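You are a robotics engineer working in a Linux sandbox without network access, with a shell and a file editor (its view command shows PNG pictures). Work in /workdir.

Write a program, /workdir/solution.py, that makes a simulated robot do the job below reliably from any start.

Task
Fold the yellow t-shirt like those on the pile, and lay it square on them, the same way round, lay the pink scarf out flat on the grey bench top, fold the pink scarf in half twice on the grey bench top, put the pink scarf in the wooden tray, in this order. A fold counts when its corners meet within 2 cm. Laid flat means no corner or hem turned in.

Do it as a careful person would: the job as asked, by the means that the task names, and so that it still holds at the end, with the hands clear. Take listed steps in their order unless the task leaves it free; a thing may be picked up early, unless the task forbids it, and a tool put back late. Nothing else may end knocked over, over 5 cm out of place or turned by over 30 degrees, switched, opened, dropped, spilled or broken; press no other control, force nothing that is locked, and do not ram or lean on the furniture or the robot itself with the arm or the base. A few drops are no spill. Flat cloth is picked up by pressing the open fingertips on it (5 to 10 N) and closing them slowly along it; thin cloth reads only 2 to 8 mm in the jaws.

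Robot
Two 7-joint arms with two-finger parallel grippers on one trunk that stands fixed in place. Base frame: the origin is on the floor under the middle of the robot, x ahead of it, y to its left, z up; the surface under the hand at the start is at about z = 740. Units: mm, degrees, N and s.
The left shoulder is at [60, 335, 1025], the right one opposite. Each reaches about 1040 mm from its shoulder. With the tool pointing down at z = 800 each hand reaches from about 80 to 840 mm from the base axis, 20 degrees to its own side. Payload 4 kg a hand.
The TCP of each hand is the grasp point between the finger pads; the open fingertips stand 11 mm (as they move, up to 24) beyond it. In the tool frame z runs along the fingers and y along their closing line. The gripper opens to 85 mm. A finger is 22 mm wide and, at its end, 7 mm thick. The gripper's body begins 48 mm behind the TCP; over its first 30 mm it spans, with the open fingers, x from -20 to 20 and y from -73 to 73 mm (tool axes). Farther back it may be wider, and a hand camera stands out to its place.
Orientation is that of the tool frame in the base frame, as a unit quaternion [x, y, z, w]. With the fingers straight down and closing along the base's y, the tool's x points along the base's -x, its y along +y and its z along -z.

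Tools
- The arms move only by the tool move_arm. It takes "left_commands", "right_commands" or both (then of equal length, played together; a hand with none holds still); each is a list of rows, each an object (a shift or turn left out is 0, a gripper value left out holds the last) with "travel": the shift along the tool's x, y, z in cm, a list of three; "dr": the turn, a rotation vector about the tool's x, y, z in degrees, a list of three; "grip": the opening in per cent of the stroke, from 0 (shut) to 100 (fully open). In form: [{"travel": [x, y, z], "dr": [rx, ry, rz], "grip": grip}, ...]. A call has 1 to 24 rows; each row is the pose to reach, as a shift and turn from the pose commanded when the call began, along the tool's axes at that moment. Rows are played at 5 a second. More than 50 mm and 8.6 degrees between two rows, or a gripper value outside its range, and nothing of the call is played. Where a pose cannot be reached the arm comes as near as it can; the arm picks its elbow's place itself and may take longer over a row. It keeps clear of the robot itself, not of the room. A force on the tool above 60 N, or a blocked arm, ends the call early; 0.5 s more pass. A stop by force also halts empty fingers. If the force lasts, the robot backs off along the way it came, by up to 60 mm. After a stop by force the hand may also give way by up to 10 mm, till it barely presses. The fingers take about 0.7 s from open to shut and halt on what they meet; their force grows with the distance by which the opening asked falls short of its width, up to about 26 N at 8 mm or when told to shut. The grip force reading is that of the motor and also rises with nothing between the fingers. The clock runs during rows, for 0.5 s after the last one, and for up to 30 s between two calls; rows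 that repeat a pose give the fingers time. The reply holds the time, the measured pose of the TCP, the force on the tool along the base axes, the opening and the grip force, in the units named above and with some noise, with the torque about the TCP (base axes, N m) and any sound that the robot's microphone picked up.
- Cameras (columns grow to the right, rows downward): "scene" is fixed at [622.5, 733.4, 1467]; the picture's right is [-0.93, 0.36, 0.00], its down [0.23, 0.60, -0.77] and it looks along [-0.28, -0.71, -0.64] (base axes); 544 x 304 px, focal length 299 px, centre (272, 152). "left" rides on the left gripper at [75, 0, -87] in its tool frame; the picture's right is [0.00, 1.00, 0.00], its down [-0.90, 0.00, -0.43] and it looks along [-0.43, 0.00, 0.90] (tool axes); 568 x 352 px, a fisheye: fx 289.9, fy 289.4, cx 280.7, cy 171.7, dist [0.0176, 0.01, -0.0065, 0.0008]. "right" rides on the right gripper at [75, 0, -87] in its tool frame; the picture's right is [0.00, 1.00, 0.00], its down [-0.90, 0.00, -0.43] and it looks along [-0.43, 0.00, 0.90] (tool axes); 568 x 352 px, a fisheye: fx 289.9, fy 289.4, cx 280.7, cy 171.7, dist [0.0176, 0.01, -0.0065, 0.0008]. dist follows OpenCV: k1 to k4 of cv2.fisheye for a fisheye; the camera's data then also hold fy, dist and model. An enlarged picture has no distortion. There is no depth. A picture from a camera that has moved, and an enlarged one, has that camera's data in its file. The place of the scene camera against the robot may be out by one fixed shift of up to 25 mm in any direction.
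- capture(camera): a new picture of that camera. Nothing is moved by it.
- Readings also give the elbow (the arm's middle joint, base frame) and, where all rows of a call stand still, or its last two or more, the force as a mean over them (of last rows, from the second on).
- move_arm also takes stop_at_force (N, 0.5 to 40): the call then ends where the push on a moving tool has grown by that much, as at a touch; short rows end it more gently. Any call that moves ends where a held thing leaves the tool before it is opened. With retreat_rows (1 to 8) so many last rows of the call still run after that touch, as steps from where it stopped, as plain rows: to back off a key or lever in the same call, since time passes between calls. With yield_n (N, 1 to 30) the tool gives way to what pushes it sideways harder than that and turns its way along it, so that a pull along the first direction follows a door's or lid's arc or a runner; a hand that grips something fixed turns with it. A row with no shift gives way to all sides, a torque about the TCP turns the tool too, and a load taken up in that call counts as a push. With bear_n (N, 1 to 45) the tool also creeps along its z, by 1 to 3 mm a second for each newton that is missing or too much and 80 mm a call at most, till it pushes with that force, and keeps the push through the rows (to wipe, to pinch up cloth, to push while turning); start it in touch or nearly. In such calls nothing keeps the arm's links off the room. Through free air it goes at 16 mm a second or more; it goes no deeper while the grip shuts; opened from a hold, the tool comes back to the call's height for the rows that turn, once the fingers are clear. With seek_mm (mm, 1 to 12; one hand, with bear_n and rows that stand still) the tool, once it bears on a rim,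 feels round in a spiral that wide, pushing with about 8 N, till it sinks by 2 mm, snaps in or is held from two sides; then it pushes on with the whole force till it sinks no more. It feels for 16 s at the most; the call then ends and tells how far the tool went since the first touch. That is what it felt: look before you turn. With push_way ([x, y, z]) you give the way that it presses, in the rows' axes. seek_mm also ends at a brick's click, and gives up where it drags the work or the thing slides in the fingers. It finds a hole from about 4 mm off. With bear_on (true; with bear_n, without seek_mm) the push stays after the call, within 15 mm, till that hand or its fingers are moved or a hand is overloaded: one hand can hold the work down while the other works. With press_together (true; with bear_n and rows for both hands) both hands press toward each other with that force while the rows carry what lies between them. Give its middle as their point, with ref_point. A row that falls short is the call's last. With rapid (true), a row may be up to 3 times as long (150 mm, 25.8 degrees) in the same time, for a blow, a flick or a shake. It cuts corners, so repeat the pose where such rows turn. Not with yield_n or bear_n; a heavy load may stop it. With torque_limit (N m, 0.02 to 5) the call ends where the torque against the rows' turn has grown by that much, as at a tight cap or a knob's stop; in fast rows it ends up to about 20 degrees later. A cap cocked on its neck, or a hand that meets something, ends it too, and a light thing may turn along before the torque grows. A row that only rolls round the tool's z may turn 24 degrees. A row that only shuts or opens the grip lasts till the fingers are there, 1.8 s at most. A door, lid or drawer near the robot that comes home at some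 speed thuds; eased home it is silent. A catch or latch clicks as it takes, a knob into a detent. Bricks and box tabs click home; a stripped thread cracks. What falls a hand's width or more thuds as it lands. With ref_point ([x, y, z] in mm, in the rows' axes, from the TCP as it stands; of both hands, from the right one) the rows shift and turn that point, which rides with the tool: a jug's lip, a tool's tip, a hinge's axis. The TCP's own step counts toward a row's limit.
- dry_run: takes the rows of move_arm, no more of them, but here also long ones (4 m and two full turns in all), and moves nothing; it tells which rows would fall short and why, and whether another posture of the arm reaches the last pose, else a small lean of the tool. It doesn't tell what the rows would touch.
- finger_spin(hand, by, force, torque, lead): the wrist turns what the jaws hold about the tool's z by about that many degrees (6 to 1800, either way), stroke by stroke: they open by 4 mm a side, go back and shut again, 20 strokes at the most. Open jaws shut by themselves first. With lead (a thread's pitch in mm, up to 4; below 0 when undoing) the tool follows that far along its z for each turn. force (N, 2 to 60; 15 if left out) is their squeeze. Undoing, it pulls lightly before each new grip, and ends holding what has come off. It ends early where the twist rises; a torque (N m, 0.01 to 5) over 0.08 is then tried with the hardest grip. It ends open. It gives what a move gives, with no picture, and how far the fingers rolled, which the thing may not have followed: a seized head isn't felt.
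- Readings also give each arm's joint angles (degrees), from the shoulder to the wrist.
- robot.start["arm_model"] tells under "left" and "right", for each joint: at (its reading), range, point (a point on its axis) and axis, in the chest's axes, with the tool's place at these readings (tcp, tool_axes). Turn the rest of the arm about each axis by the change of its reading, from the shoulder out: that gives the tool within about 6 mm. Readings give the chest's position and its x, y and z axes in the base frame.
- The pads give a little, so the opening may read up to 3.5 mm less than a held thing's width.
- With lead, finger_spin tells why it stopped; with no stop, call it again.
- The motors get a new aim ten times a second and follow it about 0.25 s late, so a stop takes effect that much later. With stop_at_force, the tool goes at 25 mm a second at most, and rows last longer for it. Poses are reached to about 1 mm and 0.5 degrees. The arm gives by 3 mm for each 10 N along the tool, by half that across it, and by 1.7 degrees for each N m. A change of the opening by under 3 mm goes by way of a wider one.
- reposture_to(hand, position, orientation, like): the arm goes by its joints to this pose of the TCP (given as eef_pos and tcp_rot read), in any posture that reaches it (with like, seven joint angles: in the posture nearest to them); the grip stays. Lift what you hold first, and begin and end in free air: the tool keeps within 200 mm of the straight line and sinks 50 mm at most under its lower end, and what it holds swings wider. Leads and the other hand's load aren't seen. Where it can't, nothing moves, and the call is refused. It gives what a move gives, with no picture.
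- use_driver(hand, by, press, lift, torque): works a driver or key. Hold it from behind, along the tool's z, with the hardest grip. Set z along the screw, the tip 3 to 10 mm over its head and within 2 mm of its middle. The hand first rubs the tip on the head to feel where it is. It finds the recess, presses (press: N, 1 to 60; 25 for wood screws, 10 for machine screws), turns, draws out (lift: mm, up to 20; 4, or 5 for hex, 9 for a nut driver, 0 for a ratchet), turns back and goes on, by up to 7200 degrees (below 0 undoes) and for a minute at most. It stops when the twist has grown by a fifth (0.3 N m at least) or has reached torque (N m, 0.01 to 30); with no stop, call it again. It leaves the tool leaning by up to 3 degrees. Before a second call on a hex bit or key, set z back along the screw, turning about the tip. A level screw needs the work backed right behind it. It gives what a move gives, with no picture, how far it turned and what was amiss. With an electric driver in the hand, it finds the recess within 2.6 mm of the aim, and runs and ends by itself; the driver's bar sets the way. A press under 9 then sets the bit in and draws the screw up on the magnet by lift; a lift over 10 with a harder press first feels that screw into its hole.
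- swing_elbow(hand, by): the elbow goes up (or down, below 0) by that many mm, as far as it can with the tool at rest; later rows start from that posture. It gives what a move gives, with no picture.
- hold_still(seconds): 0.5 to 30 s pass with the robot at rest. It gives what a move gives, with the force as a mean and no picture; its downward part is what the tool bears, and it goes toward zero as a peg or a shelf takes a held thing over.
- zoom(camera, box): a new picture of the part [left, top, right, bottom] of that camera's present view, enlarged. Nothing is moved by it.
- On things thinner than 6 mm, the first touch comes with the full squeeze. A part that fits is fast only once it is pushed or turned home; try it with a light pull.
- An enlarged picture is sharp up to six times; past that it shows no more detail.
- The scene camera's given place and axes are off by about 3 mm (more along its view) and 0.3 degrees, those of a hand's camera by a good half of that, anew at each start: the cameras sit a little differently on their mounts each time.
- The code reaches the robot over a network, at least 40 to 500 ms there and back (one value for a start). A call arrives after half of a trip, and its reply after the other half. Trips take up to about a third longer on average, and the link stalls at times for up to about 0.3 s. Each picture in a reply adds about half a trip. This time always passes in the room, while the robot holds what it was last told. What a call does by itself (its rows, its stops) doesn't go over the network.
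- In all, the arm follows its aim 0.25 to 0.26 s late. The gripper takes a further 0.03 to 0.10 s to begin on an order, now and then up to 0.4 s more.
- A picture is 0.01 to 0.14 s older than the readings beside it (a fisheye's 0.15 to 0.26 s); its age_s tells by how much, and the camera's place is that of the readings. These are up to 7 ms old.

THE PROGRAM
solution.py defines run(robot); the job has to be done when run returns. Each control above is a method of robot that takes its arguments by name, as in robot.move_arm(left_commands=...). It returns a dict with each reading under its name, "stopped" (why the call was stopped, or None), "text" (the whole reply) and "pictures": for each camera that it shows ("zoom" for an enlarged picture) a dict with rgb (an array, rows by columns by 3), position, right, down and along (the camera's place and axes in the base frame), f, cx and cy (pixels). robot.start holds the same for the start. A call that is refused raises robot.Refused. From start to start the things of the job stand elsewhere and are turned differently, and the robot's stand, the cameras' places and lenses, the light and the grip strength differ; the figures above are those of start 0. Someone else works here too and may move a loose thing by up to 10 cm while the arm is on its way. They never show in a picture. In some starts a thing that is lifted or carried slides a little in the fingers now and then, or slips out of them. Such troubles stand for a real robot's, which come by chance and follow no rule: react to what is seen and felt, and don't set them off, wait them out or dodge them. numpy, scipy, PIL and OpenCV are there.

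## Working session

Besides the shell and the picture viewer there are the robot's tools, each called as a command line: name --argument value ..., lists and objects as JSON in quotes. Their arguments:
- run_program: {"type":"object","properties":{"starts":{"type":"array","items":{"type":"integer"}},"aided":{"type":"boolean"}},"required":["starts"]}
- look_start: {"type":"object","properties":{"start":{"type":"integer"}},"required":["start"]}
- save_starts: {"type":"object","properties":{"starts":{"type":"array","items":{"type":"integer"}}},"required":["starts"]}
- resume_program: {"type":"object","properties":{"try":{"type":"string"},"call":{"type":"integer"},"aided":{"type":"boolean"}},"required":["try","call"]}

Start 0 reads:
clock: 0.0
left_eef_pos: [429.0, 165.3, 1067.8]
left_tcp_rot: [0.0, 1.0, 0.0, 0.0]
left_force: [-0.5, -0.9, -0.6]
left_wrist_torque: [-0.02, -0.03, 0.0]
left_width: 85.0
left_grip_force: 0.1
left_joint angles: [-1.0, 15.9, -33.3, 86.6, 8.8, 80.1, 147.3]
left_elbow: [171.0, 336.2, 1432.3]
right_eef_pos: [425.5, -174.6, 1084.7]
right_tcp_rot: [0.0, 1.0, 0.0, 0.0]
right_force: [0.1, -0.7, 0.4]
right_wrist_torque: [0.0, 0.02, -0.02]
right_width: 85.2
right_grip_force: 0.0
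right_joint angles: [-10.8, 16.7, -45.6, 84.9, 11.9, 83.4, 145.0]
right_elbow: [174.4, -357.3, 1430.4]
chest position: [0.0, 0.1, 1024.9]
chest axes: [[1.0, 0.0, 0.0], [0.0, 1.0, 0.0], [0.0, 0.0, 1.0]]
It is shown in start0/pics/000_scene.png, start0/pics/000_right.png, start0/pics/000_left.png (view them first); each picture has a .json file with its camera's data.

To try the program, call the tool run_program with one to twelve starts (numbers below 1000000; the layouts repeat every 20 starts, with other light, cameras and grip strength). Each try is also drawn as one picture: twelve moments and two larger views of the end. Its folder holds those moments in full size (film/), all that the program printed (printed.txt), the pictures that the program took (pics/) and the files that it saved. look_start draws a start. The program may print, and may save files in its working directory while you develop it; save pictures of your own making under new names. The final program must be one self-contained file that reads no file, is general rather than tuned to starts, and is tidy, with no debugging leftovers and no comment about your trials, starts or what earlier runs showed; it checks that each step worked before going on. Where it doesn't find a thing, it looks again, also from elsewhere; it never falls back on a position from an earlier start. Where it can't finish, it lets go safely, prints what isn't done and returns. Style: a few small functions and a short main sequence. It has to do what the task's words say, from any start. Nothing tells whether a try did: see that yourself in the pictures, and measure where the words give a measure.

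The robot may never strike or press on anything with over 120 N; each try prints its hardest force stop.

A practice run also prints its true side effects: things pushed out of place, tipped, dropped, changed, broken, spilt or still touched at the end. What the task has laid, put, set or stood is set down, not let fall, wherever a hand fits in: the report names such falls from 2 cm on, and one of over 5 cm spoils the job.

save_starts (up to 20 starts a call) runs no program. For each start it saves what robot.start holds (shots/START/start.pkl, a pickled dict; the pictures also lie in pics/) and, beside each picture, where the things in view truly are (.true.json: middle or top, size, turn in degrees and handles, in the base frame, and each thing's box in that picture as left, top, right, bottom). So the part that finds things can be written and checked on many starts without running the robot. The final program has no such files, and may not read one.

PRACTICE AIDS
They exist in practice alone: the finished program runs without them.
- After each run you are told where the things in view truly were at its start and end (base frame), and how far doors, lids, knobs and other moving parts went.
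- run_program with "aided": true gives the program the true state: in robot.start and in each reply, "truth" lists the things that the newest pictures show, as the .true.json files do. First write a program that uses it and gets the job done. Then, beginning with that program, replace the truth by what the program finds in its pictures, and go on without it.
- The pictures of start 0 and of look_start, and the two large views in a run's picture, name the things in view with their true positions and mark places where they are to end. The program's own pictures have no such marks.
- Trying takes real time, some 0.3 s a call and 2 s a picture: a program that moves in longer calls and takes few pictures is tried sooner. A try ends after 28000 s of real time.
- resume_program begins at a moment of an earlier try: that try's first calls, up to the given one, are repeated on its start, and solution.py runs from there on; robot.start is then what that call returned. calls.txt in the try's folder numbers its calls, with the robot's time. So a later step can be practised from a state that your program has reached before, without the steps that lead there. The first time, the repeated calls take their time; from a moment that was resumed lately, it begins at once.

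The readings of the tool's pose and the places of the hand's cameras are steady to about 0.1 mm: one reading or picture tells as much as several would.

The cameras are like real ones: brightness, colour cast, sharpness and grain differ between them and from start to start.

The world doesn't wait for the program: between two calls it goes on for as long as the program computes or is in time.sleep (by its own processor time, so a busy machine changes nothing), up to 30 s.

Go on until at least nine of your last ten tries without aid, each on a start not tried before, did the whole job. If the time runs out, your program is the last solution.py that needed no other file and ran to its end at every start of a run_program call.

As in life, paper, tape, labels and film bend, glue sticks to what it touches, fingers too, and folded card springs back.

```bash
cd /workdir; ls -laR . | head -50; cat start0/pics/*.json; nproc; free -g
```

```text
.:
total 16
drwxr-xr-x  4 agent agent 4096 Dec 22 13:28 .
drwxr-xr-x 22 root  root  4096 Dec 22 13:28 ..
drwxr-xr-x  2 agent agent 4096 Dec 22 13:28 pics
drwxr-xr-x  3 agent agent 4096 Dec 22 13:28 start0

./pics:
total 8
drwxr-xr-x 2 agent agent 4096 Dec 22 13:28 .
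drwxr-xr-x 4 agent agent 4096 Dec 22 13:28 ..

./start0:
total 12
drwxr-xr-x 3 agent agent 4096 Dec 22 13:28 .
drwxr-xr-x 4 agent agent 4096 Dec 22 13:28 ..
drwxr-xr-x 2 agent agent 4096 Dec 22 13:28 pics

./start0/pics:
total 700
drwxr-xr-x 2 agent agent   4096 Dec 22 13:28 .
drwxr-xr-x 3 agent agent   4096 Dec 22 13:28 ..
-rw-r--r-- 1 agent agent    269 Jan  1  1970 000_left.json
-rw-r--r-- 1 agent agent 221539 Jan  1  1970 000_left.png
-rw-r--r-- 1 agent agent    269 Jan  1  1970 000_right.json
-rw-r--r-- 1 agent agent 237991 Jan  1  1970 000_right.png
-rw-r--r-- 1 agent agent    194 Jan  1  1970 000_scene.json
-rw-r--r-- 1 agent agent 228057 Jan  1  1970 000_scene.png
{"position": [353.3, 164.8, 1155.1], "right": [-0.0011, 1.0, -0.0006], "down": [0.9034, 0.0012, 0.4289], "along": [0.4289, -0.0001, -0.9034], "f": 289.9, "cx": 280.7, "cy": 171.7, "fy": 289.4, "dist": [0.0176, 0.01, -0.0065, 0.0008], "model": "fisheye", "age_s": 0.172}{"position": [350.2, -174.5, 1172.3], "right": [-0.0011, 1.0, -0.0003], "down": [0.9033, 0.0011, 0.4292], "along": [0.4292, 0.0002, -0.9033], "f": 289.9, "cx": 280.7, "cy": 171.7, "fy": 289.4, "dist": [0.0176, 0.01, -0.0065, 0.0008], "model": "fisheye", "age_s": 0.169}{"position": [622.5, 733.4, 1467.0], "right": [-0.9326, 0.3609, 0.0], "down": [0.2324, 0.6006, -0.765], "along": [-0.2761, -0.7135, -0.644], "f": 298.6, "cx": 272.0, "cy": 152.0, "age_s": 0.069}2
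               total        used        free      shared  buff/cache   available
Mem:               3           0           3           0           0           3
Swap:              0           0           0
```

View /workdir/start0/pics/000_scene.png

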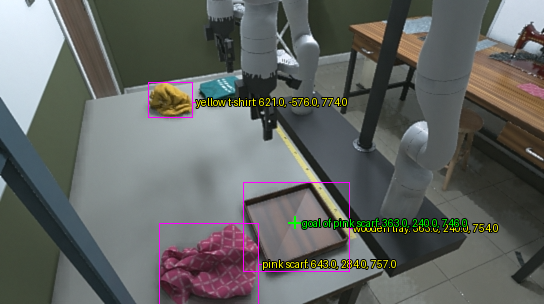

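View /workdir/start0/pics/000_right.png

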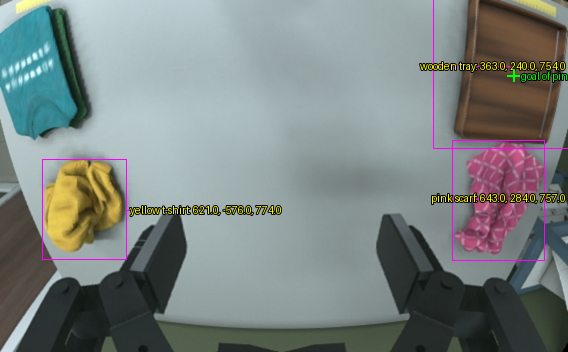

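View /workdir/start0/pics/000_left.png

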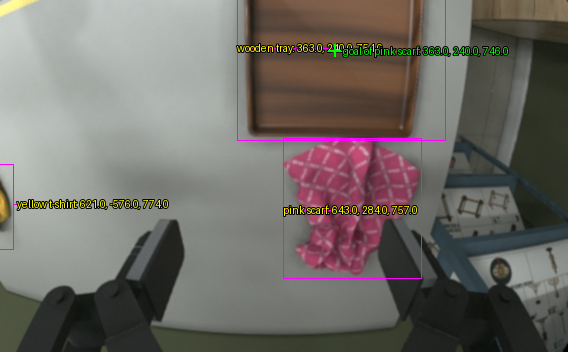

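save_starts --starts '[0,1,2,3,4,5,6,7,8,9,10,11,12,13,14,15,16,17,18,19]'

```text
shots/0: start.pkl, pics/000_scene.true.json, pics/000_right.true.json, pics/000_left.true.json
shots/1: start.pkl, pics/000_scene.true.json, pics/000_right.true.json, pics/000_left.true.json
shots/2: start.pkl, pics/000_scene.true.json, pics/000_right.true.json, pics/000_left.true.json
shots/3: start.pkl, pics/000_scene.true.json, pics/000_right.true.json, pics/000_left.true.json
shots/4: start.pkl, pics/000_scene.true.json, pics/000_right.true.json, pics/000_left.true.json
shots/5: start.pkl, pics/000_scene.true.json, pics/000_right.true.json, pics/000_left.true.json
shots/6: start.pkl, pics/000_scene.true.json, pics/000_right.true.json, pics/000_left.true.json
shots/7: start.pkl, pics/000_scene.true.json, pics/000_right.true.json, pics/000_left.true.json
shots/8: start.pkl, pics/000_scene.true.json, pics/000_right.true.json, pics/000_left.true.json
shots/9: start.pkl, pics/000_scene.true.json, pics/000_right.true.json, pics/000_left.true.json
shots/10: start.pkl, pics/000_scene.true.json, pics/000_right.true.json, pics/000_left.true.json
shots/11: start.pkl, pics/000_scene.true.json, pics/000_right.true.json, pics/000_left.true.json
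shots/12: start.pkl, pics/000_scene.true.json, pics/000_right.true.json, pics/000_left.true.json
shots/13: start.pkl, pics/000_scene.true.json, pics/000_right.true.json, pics/000_left.true.json
shots/14: start.pkl, pics/000_scene.true.json, pics/000_right.true.json, pics/000_left.true.json
shots/15: start.pkl, pics/000_scene.true.json, pics/000_right.true.json, pics/000_left.true.json
shots/16: start.pkl, pics/000_scene.true.json, pics/000_right.true.json, pics/000_left.true.json
shots/17: start.pkl, pics/000_scene.true.json, pics/000_right.true.json, pics/000_left.true.json
shots/18: start.pkl, pics/000_scene.true.json, pics/000_right.true.json, pics/000_left.true.json
shots/19: start.pkl, pics/000_scene.true.json, pics/000_right.true.json, pics/000_left.true.json
```

```bash
cd /workdir; ls shots/0 shots/0/pics; cat shots/0/pics/*.true.json; python3 -c "
import pickle
d=pickle.load(open('shots/0/start.pkl','rb'))
for k,v in d.items():
    if k!='pictures': print(k,':',v)
print({k:{a:(b if a!='rgb' else b.shape) for a,b in v.items()} for k,v in d['pictures'].items()})
"; python3 -V; pip list 2>/dev/null; which gcc g++ cc clang; lscpu | head -40
```

```text
shots/0:
pics
start.pkl

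shots/0/pics:
000_left.json
000_left.png
000_left.true.json
000_right.json
000_right.png
000_right.true.json
000_scene.json
000_scene.png
000_scene.true.json
{"time_s": 0.0, "things": [{"name": "yellow t-shirt", "centre": [621.0, -576.0, 774.0], "corners": [[533.0, -504.0, 744.0], [607.0, -682.0, 743.0], [715.0, -609.0, 755.0], [610.0, -476.0, 752.0]], "top_z": 858.0, "own_corners": [[559.0, -574.0, 742.0], [615.0, -575.0, 741.0], [656.0, -672.0, 741.0], [567.0, -494.0, 741.0]], "lies_open": 0.2, "neck": [706.0, -592.0, 745.0], "box": [-48, 164, 13, 249]}, {"name": "pink scarf", "centre": [643.0, 284.0, 757.0], "corners": [[544.0, 394.0, 754.0], [535.0, 169.0, 741.0], [734.0, 224.0, 762.0], [706.0, 363.0, 741.0]], "top_z": 798.0, "own_corners": [[676.0, 250.0, 741.0], [706.0, 363.0, 741.0], [545.0, 371.0, 741.0], [535.0, 169.0, 741.0]], "lies_open": 0.37, "box": [283, 138, 421, 278]}, {"name": "grey bench top", "top": [598.0, -160.0, 740.0], "size": [1230.0, 790.0], "yaw": 90.0}, {"name": "wooden tray", "top": [363.0, 240.0, 746.0], "size": [224.0, 224.0], "yaw": -90.0}, {"name": "wooden tray", "centre": [363.0, 240.0, 754.0], "size": [240.0, 240.0, 28.0], "yaw": -90.0, "tilt": 0, "foot_top_z": [740.0, 768.0], "box": [237, -39, 445, 140]}]}{"time_s": 0.0, "things": [{"name": "yellow t-shirt", "centre": [621.0, -576.0, 774.0], "corners": [[533.0, -504.0, 744.0], [607.0, -682.0, 743.0], [715.0, -609.0, 755.0], [610.0, -476.0, 752.0]], "top_z": 858.0, "own_corners": [[559.0, -574.0, 742.0], [615.0, -575.0, 741.0], [656.0, -672.0, 741.0], [567.0, -494.0, 741.0]], "lies_open": 0.2, "neck": [706.0, -592.0, 745.0], "box": [42, 159, 126, 259]}, {"name": "pink scarf", "centre": [643.0, 284.0, 757.0], "corners": [[544.0, 394.0, 754.0], [535.0, 169.0, 741.0], [734.0, 224.0, 762.0],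 [706.0, 363.0, 741.0]], "top_z": 798.0, "own_corners": [[676.0, 250.0, 741.0], [706.0, 363.0, 741.0], [545.0, 371.0, 741.0], [535.0, 169.0, 741.0]], "lies_open": 0.37, "box": [452, 140, 544, 260]}, {"name": "grey bench top", "top": [598.0, -160.0, 740.0], "size": [1230.0, 790.0], "yaw": 90.0}, {"name": "wooden tray", "top": [363.0, 240.0, 746.0], "size": [224.0, 224.0], "yaw": -90.0}, {"name": "wooden tray", "centre": [363.0, 240.0, 754.0], "size": [240.0, 240.0, 28.0], "yaw": -90.0, "tilt": 0, "foot_top_z": [740.0, 768.0], "box": [433, -18, 585, 148]}]}{"time_s": 0.0, "things": [{"name": "yellow t-shirt", "centre": [621.0, -576.0, 774.0], "corners": [[533.0, -504.0, 744.0], [607.0, -682.0, 743.0], [715.0, -609.0, 755.0], [610.0, -476.0, 752.0]], "top_z": 858.0, "own_corners": [[559.0, -574.0, 742.0], [615.0, -575.0, 741.0], [656.0, -672.0, 741.0], [567.0, -494.0, 741.0]], "lies_open": 0.2, "neck": [706.0, -592.0, 745.0], "box": [148, 82, 192, 117]}, {"name": "pink scarf", "centre": [643.0, 284.0, 757.0], "corners": [[544.0, 394.0, 754.0], [535.0, 169.0, 741.0], [734.0, 224.0, 762.0], [706.0, 363.0, 741.0]], "top_z": 798.0, "own_corners": [[676.0, 250.0, 741.0], [706.0, 363.0, 741.0], [545.0, 371.0, 741.0], [535.0, 169.0, 741.0]], "lies_open": 0.37, "box": [159, 223, 258, 304]}, {"name": "grey bench top", "top": [598.0, -160.0, 740.0], "size": [1230.0, 790.0], "yaw": 90.0}, {"name": "wooden tray", "top": [363.0, 240.0, 746.0], "size": [224.0, 224.0], "yaw": -90.0}, {"name": "wooden tray", "centre": [363.0, 240.0, 754.0], "size": [240.0, 240.0, 28.0], "yaw": -90.0, "tilt": 0, "foot_top_z": [740.0, 768.0], "box": [243, 182, 349, 271]}]}stopped : None
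text : clock: 0.0
left_eef_pos: [429.0, 165.3, 1067.8]
left_tcp_rot: [0.0, 1.0, 0.0, 0.0]
left_force: [-0.5, -0.9, -0.6]
left_wrist_torque: [-0.02, -0.03, 0.0]
left_width: 85.0
left_grip_force: 0.1
left_joint angles: [-1.0, 15.9, -33.3, 86.6, 8.8, 80.1, 147.3]
left_elbow: [171.0, 336.2, 1432.3]
right_eef_pos: [425.5, -174.6, 1084.7]
right_tcp_rot: [0.0, 1.0, 0.0, 0.0]
right_force: [0.1, -0.7, 0.4]
right_wrist_torque: [0.0, 0.02, -0.02]
right_width: 85.2
right_grip_force: 0.0
right_joint angles: [-10.8, 16.7, -45.6, 84.9, 11.9, 83.4, 145.0]
right_elbow: [174.4, -357.3, 1430.4]
chest position: [0.0, 0.1, 1024.9]
chest axes: [[1.0, 0.0, 0.0], [0.0, 1.0, 0.0], [0.0, 0.0, 1.0]]
clock : 0.0
left_eef_pos : [429.0, 165.3, 1067.8]
left_tcp_rot : [0.0, 1.0, 0.0, 0.0]
left_force : [-0.5, -0.9, -0.6]
left_wrist_torque : [-0.02, -0.03, 0.0]
left_width : 85.0
left_grip_force : 0.1
left_joint angles : [-1.0, 15.9, -33.3, 86.6, 8.8, 80.1, 147.3]
left_elbow : [171.0, 336.2, 1432.3]
right_eef_pos : [425.5, -174.6, 1084.7]
right_tcp_rot : [0.0, 1.0, 0.0, 0.0]
right_force : [0.1, -0.7, 0.4]
right_wrist_torque : [0.0, 0.02, -0.02]
right_width : 85.2
right_grip_force : 0.0
right_joint angles : [-10.8, 16.7, -45.6, 84.9, 11.9, 83.4, 145.0]
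right_elbow : [174.4, -357.3, 1430.4]
chest position : [0.0, 0.1, 1024.9]
chest axes : [[1.0, 0.0, 0.0], [0.0, 1.0, 0.0], [0.0, 0.0, 1.0]]
arm_model : {'left': {'at': [-1.05, 15.92, -33.27, 86.59, 8.78, 80.11, 147.28], 'range': [[-175.0, 175.0], [-126.0, 126.0], [-175.0, 175.0], [2.0, 145.0], [-175.0, 175.0], [-117.0, 117.0], [-175.0, 175.0]], 'point': [[60.0, 330.0, -128.4], [59.9, 335.4, 0.0], [117.5, 342.8, 202.3], [171.9, 338.5, 405.6], [341.4, 222.1, 370.7], [429.1, 165.5, 352.5], [429.0, 165.4, 185.1]], 'axis': [[0.0, 0.0, -1.0], [-0.0183, 0.9998, 0.0], [0.2742, 0.005, 0.9616], [0.5121, 0.8456, -0.1505], [0.8288, -0.5325, -0.1718], [0.5405, 0.8413, 0.0], [0.0, 0.0, -1.0]], 'slides': [False, False, False, False, False, False, False], 'tcp': [429.0, 165.4, 43.0], 'tool_axes': [[-1.0, 0.0, 0.0], [0.0, 1.0, 0.0], [0.0, 0.0, -1.0]]}, 'right': {'at': [-10.79, 16.69, -45.58, 84.91, 11.92, 83.36, 145.04], 'range': [[-175.0, 175.0], [-126.0, 126.0], [-175.0, 175.0], [2.0, 145.0], [-175.0, 175.0], [-117.0, 117.0], [-175.0, 175.0]], 'point': [[60.0, -330.0, -128.4], [59.0, -335.3, 0.0], [117.2, -352.9, 201.5], [173.1, -359.0, 404.3], [339.3, -235.1, 381.6], [425.5, -174.7, 369.4], [425.4, -174.5, 202.0]], 'axis': [[0.0, 0.0, 1.0], [0.1871, 0.9823, 0.0], [-0.2822, 0.0538, -0.9579], [-0.5411, 0.8156, 0.2052], [-0.8141, -0.5691, 0.1152], [-0.573, 0.8196, 0.0], [-0.0003, -0.0002, 1.0]], 'slides': [False, False, False, False, False, False, False], 'tcp': [425.4, -174.5, 59.9], 'tool_axes': [[-1.0, 0.0001, -0.0003], [0.0001, 1.0, 0.0002], [0.0003, 0.0002, -1.0]]}}
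{'scene': {'position': array([ 622.5,  733.4, 1467. ]), 'right': array([-0.9326,  0.3609,  0.    ]), 'down': array([ 0.2324,  0.6006, -0.765 ]), 'along': array([-0.2761, -0.7135, -0.644 ]), 'f': 298.6, 'cx': 272.0, 'cy': 152.0, 'age_s': 0.069, 'rgb': (304, 544, 3)}, 'right': {'position': array([ 350.2, -174.5, 1172.3]), 'right': array([-1.1e-03,  1.0e+00, -3.0e-04]), 'down': array([0.9033, 0.0011, 0.4292]), 'along': array([ 4.292e-01,  2.000e-04, -9.033e-01]), 'f': 289.9, 'cx': 280.7, 'cy': 171.7, 'fy': 289.4, 'dist': array([ 0.0176,  0.01  , -0.0065,  0.0008]), 'model': 'fisheye', 'age_s': 0.169, 'rgb': (352, 568, 3)}, 'left': {'position': array([ 353.3,  164.8, 1155.1]), 'right': array([-1.1e-03,  1.0e+00, -6.0e-04]), 'down': array([0.9034, 0.0012, 0.4289]), 'along': array([ 4.289e-01, -1.000e-04, -9.034e-01]), 'f': 289.9, 'cx': 280.7, 'cy': 171.7, 'fy': 289.4, 'dist': array([ 0.0176,  0.01  , -0.0065,  0.0008]), 'model': 'fisheye', 'age_s': 0.172, 'rgb': (352, 568, 3)}}
Python 3.13.15which: no gcc in (/usr/local/sbin:/usr/local/bin:/usr/sbin:/usr/bin:/sbin:/bin)
which: no g++ in (/usr/local/sbin:/usr/local/bin:/usr/sbin:/usr/bin:/sbin:/bin)
which: no cc in (/usr/local/sbin:/usr/local/bin:/usr/sbin:/usr/bin:/sbin:/bin)
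which: no clang in (/usr/local/sbin:/usr/local/bin:/usr/sbin:/usr/bin:/sbin:/bin)
bash: lscpu: command not found
```

```bash
cd /workdir; mkdir -p v; python3 -c "
import pickle,numpy as np
from PIL import Image
for g in range(4):
    rows=[]
    for s in range(g*5,g*5+5):
        d=pickle.load(open(f'shots/{s}/start.pkl','rb'))
        p=d['pictures']
        a=np.zeros((352,544,3),np.uint8); r=p['scene']['rgb']; a[:r.shape[0],:r.shape[1]]=r
        rows.append(np.hstack([a,p['right']['rgb'],p['left']['rgb']]))
        print(s,p['scene']['position'],p['scene']['along'],p['scene']['f'],r.shape,d['left_eef_pos'],d['right_eef_pos'],d['chest position'] if 'chest position' in d else '')
    Image.fromarray(np.vstack(rows)).save(f'v/starts{g}.png')
"
```

```text
0 [ 622.5  733.4 1467. ] [-0.2761 -0.7135 -0.644 ] 298.6 (304, 544, 3) [429.0, 165.3, 1067.8] [425.5, -174.6, 1084.7] [0.0, 0.1, 1024.9]
1 [-148.4 -627.9 2036.1] [ 0.4574  0.3624 -0.8121] 417.6 (304, 544, 3) [512.7, 180.2, 1010.0] [504.3, -203.1, 1041.1] [-0.2, 0.1, 1024.9]
2 [ 612.   622.6 1552.9] [-0.2611 -0.6735 -0.6915] 298.1 (304, 544, 3) [375.0, 28.9, 1020.2] [472.4, -412.5, 1053.8] [0.1, -0.0, 1024.9]
3 [ 866.3 -834.4 1467.8] [-0.4303  0.6146 -0.6612] 288.4 (304, 544, 3) [520.0, 158.1, 983.8] [494.2, -226.8, 1060.9] [0.1, -0.2, 1024.9]
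4 [-208.1  817.2 1700.8] [ 0.4997 -0.6038 -0.621 ] 398.7 (304, 544, 3) [493.5, 227.2, 1028.7] [492.6, -229.6, 1038.4] [0.0, 0.1, 1024.8]
5 [ 710.7 -942.3 1409.6] [-0.276   0.7399 -0.6135] 286.4 (304, 544, 3) [510.3, 186.5, 1033.3] [489.9, -235.4, 1055.0] [-0.0, -0.1, 1024.8]
6 [ 490.7 1010.9 1710.5] [-0.072  -0.7709 -0.6328] 389.6 (304, 544, 3) [506.9, 195.7, 1003.9] [479.2, -255.9, 1015.5] [-0.1, -0.1, 1024.8]
7 [ 539.2 1035.4 1669.3] [-0.1144 -0.7873 -0.6059] 402.7 (304, 544, 3) [437.9, 140.1, 1067.2] [509.4, -189.1, 986.7] [0.0, -0.0, 1024.7]
8 [ 838.5 -965.7 1651.9] [-0.2855  0.7661 -0.5759] 417.6 (304, 544, 3) [417.2, 547.3, 1093.2] [374.6, 34.9, 1092.1] [0.2, 0.1, 1024.7]
9 [ 692.3 -921.2 1454.1] [-0.2519  0.7152 -0.6519] 275.6 (304, 544, 3) [435.5, 147.5, 1067.9] [409.9, -208.7, 1083.3] [0.0, -0.0, 1024.9]
10 [ 622.3 -859.9 1563.8] [-0.1634  0.6501 -0.7421] 258.5 (304, 544, 3) [531.3, 247.1, 993.7] [509.6, -187.9, 1042.9] [-0.1, 0.0, 1024.9]
11 [ 643.7  834.1 1893.1] [-0.2035 -0.6204 -0.7574] 364.5 (304, 544, 3) [437.9, 140.9, 1054.2] [470.4, -272.5, 1047.8] [-0.0, -0.0, 1024.9]
12 [ 848.  -857.2 1450.3] [-0.4154  0.6393 -0.6471] 289.7 (304, 544, 3) [511.4, 184.1, 1000.7] [473.2, -267.7, 1055.5] [-0.2, -0.0, 1024.8]
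13 [ 668.7  488.6 1713.2] [-0.2802 -0.4746 -0.8344] 274.0 (304, 544, 3) [443.3, 121.0, 1056.0] [537.9, -319.2, 996.6] [0.0, -0.0, 1024.7]
14 [  78.4  642.7 1513.9] [ 0.4115 -0.6168 -0.6709] 280.2 (304, 544, 3) [512.9, 179.9, 1004.9] [503.9, -203.3, 1013.6] [0.1, 0.0, 1024.6]
15 [ 864.1 -873.5 1412.3] [-0.4355  0.6589 -0.6133] 299.6 (304, 544, 3) [441.0, 130.1, 1078.1] [478.6, -257.7, 1022.7] [-0.2, -0.1, 1024.8]
16 [ 176.9  811.5 1404.1] [ 0.3588 -0.6874 -0.6315] 290.1 (304, 544, 3) [509.4, 365.5, 1069.4] [446.8, -108.4, 1035.9] [-0.2, 0.2, 1024.9]
17 [ 603.9 1073.5 1594.6] [-0.1697 -0.8146 -0.5547] 417.6 (304, 544, 3) [416.8, 194.5, 1080.9] [483.0, -249.7, 1069.0] [0.0, 0.0, 1024.9]
18 [ 256.6  749.6 1446.1] [ 0.1977 -0.747  -0.6348] 311.5 (304, 544, 3) [492.6, 229.7, 1060.6] [478.4, -257.9, 1069.6] [0.0, -0.1, 1024.9]
19 [ 831.4 -702.7 2013.3] [-0.2795  0.4581 -0.8438] 331.6 (304, 544, 3) [454.5, 297.9, 1088.9] [446.6, -109.9, 1042.3] [0.1, -0.0, 1024.8]
```

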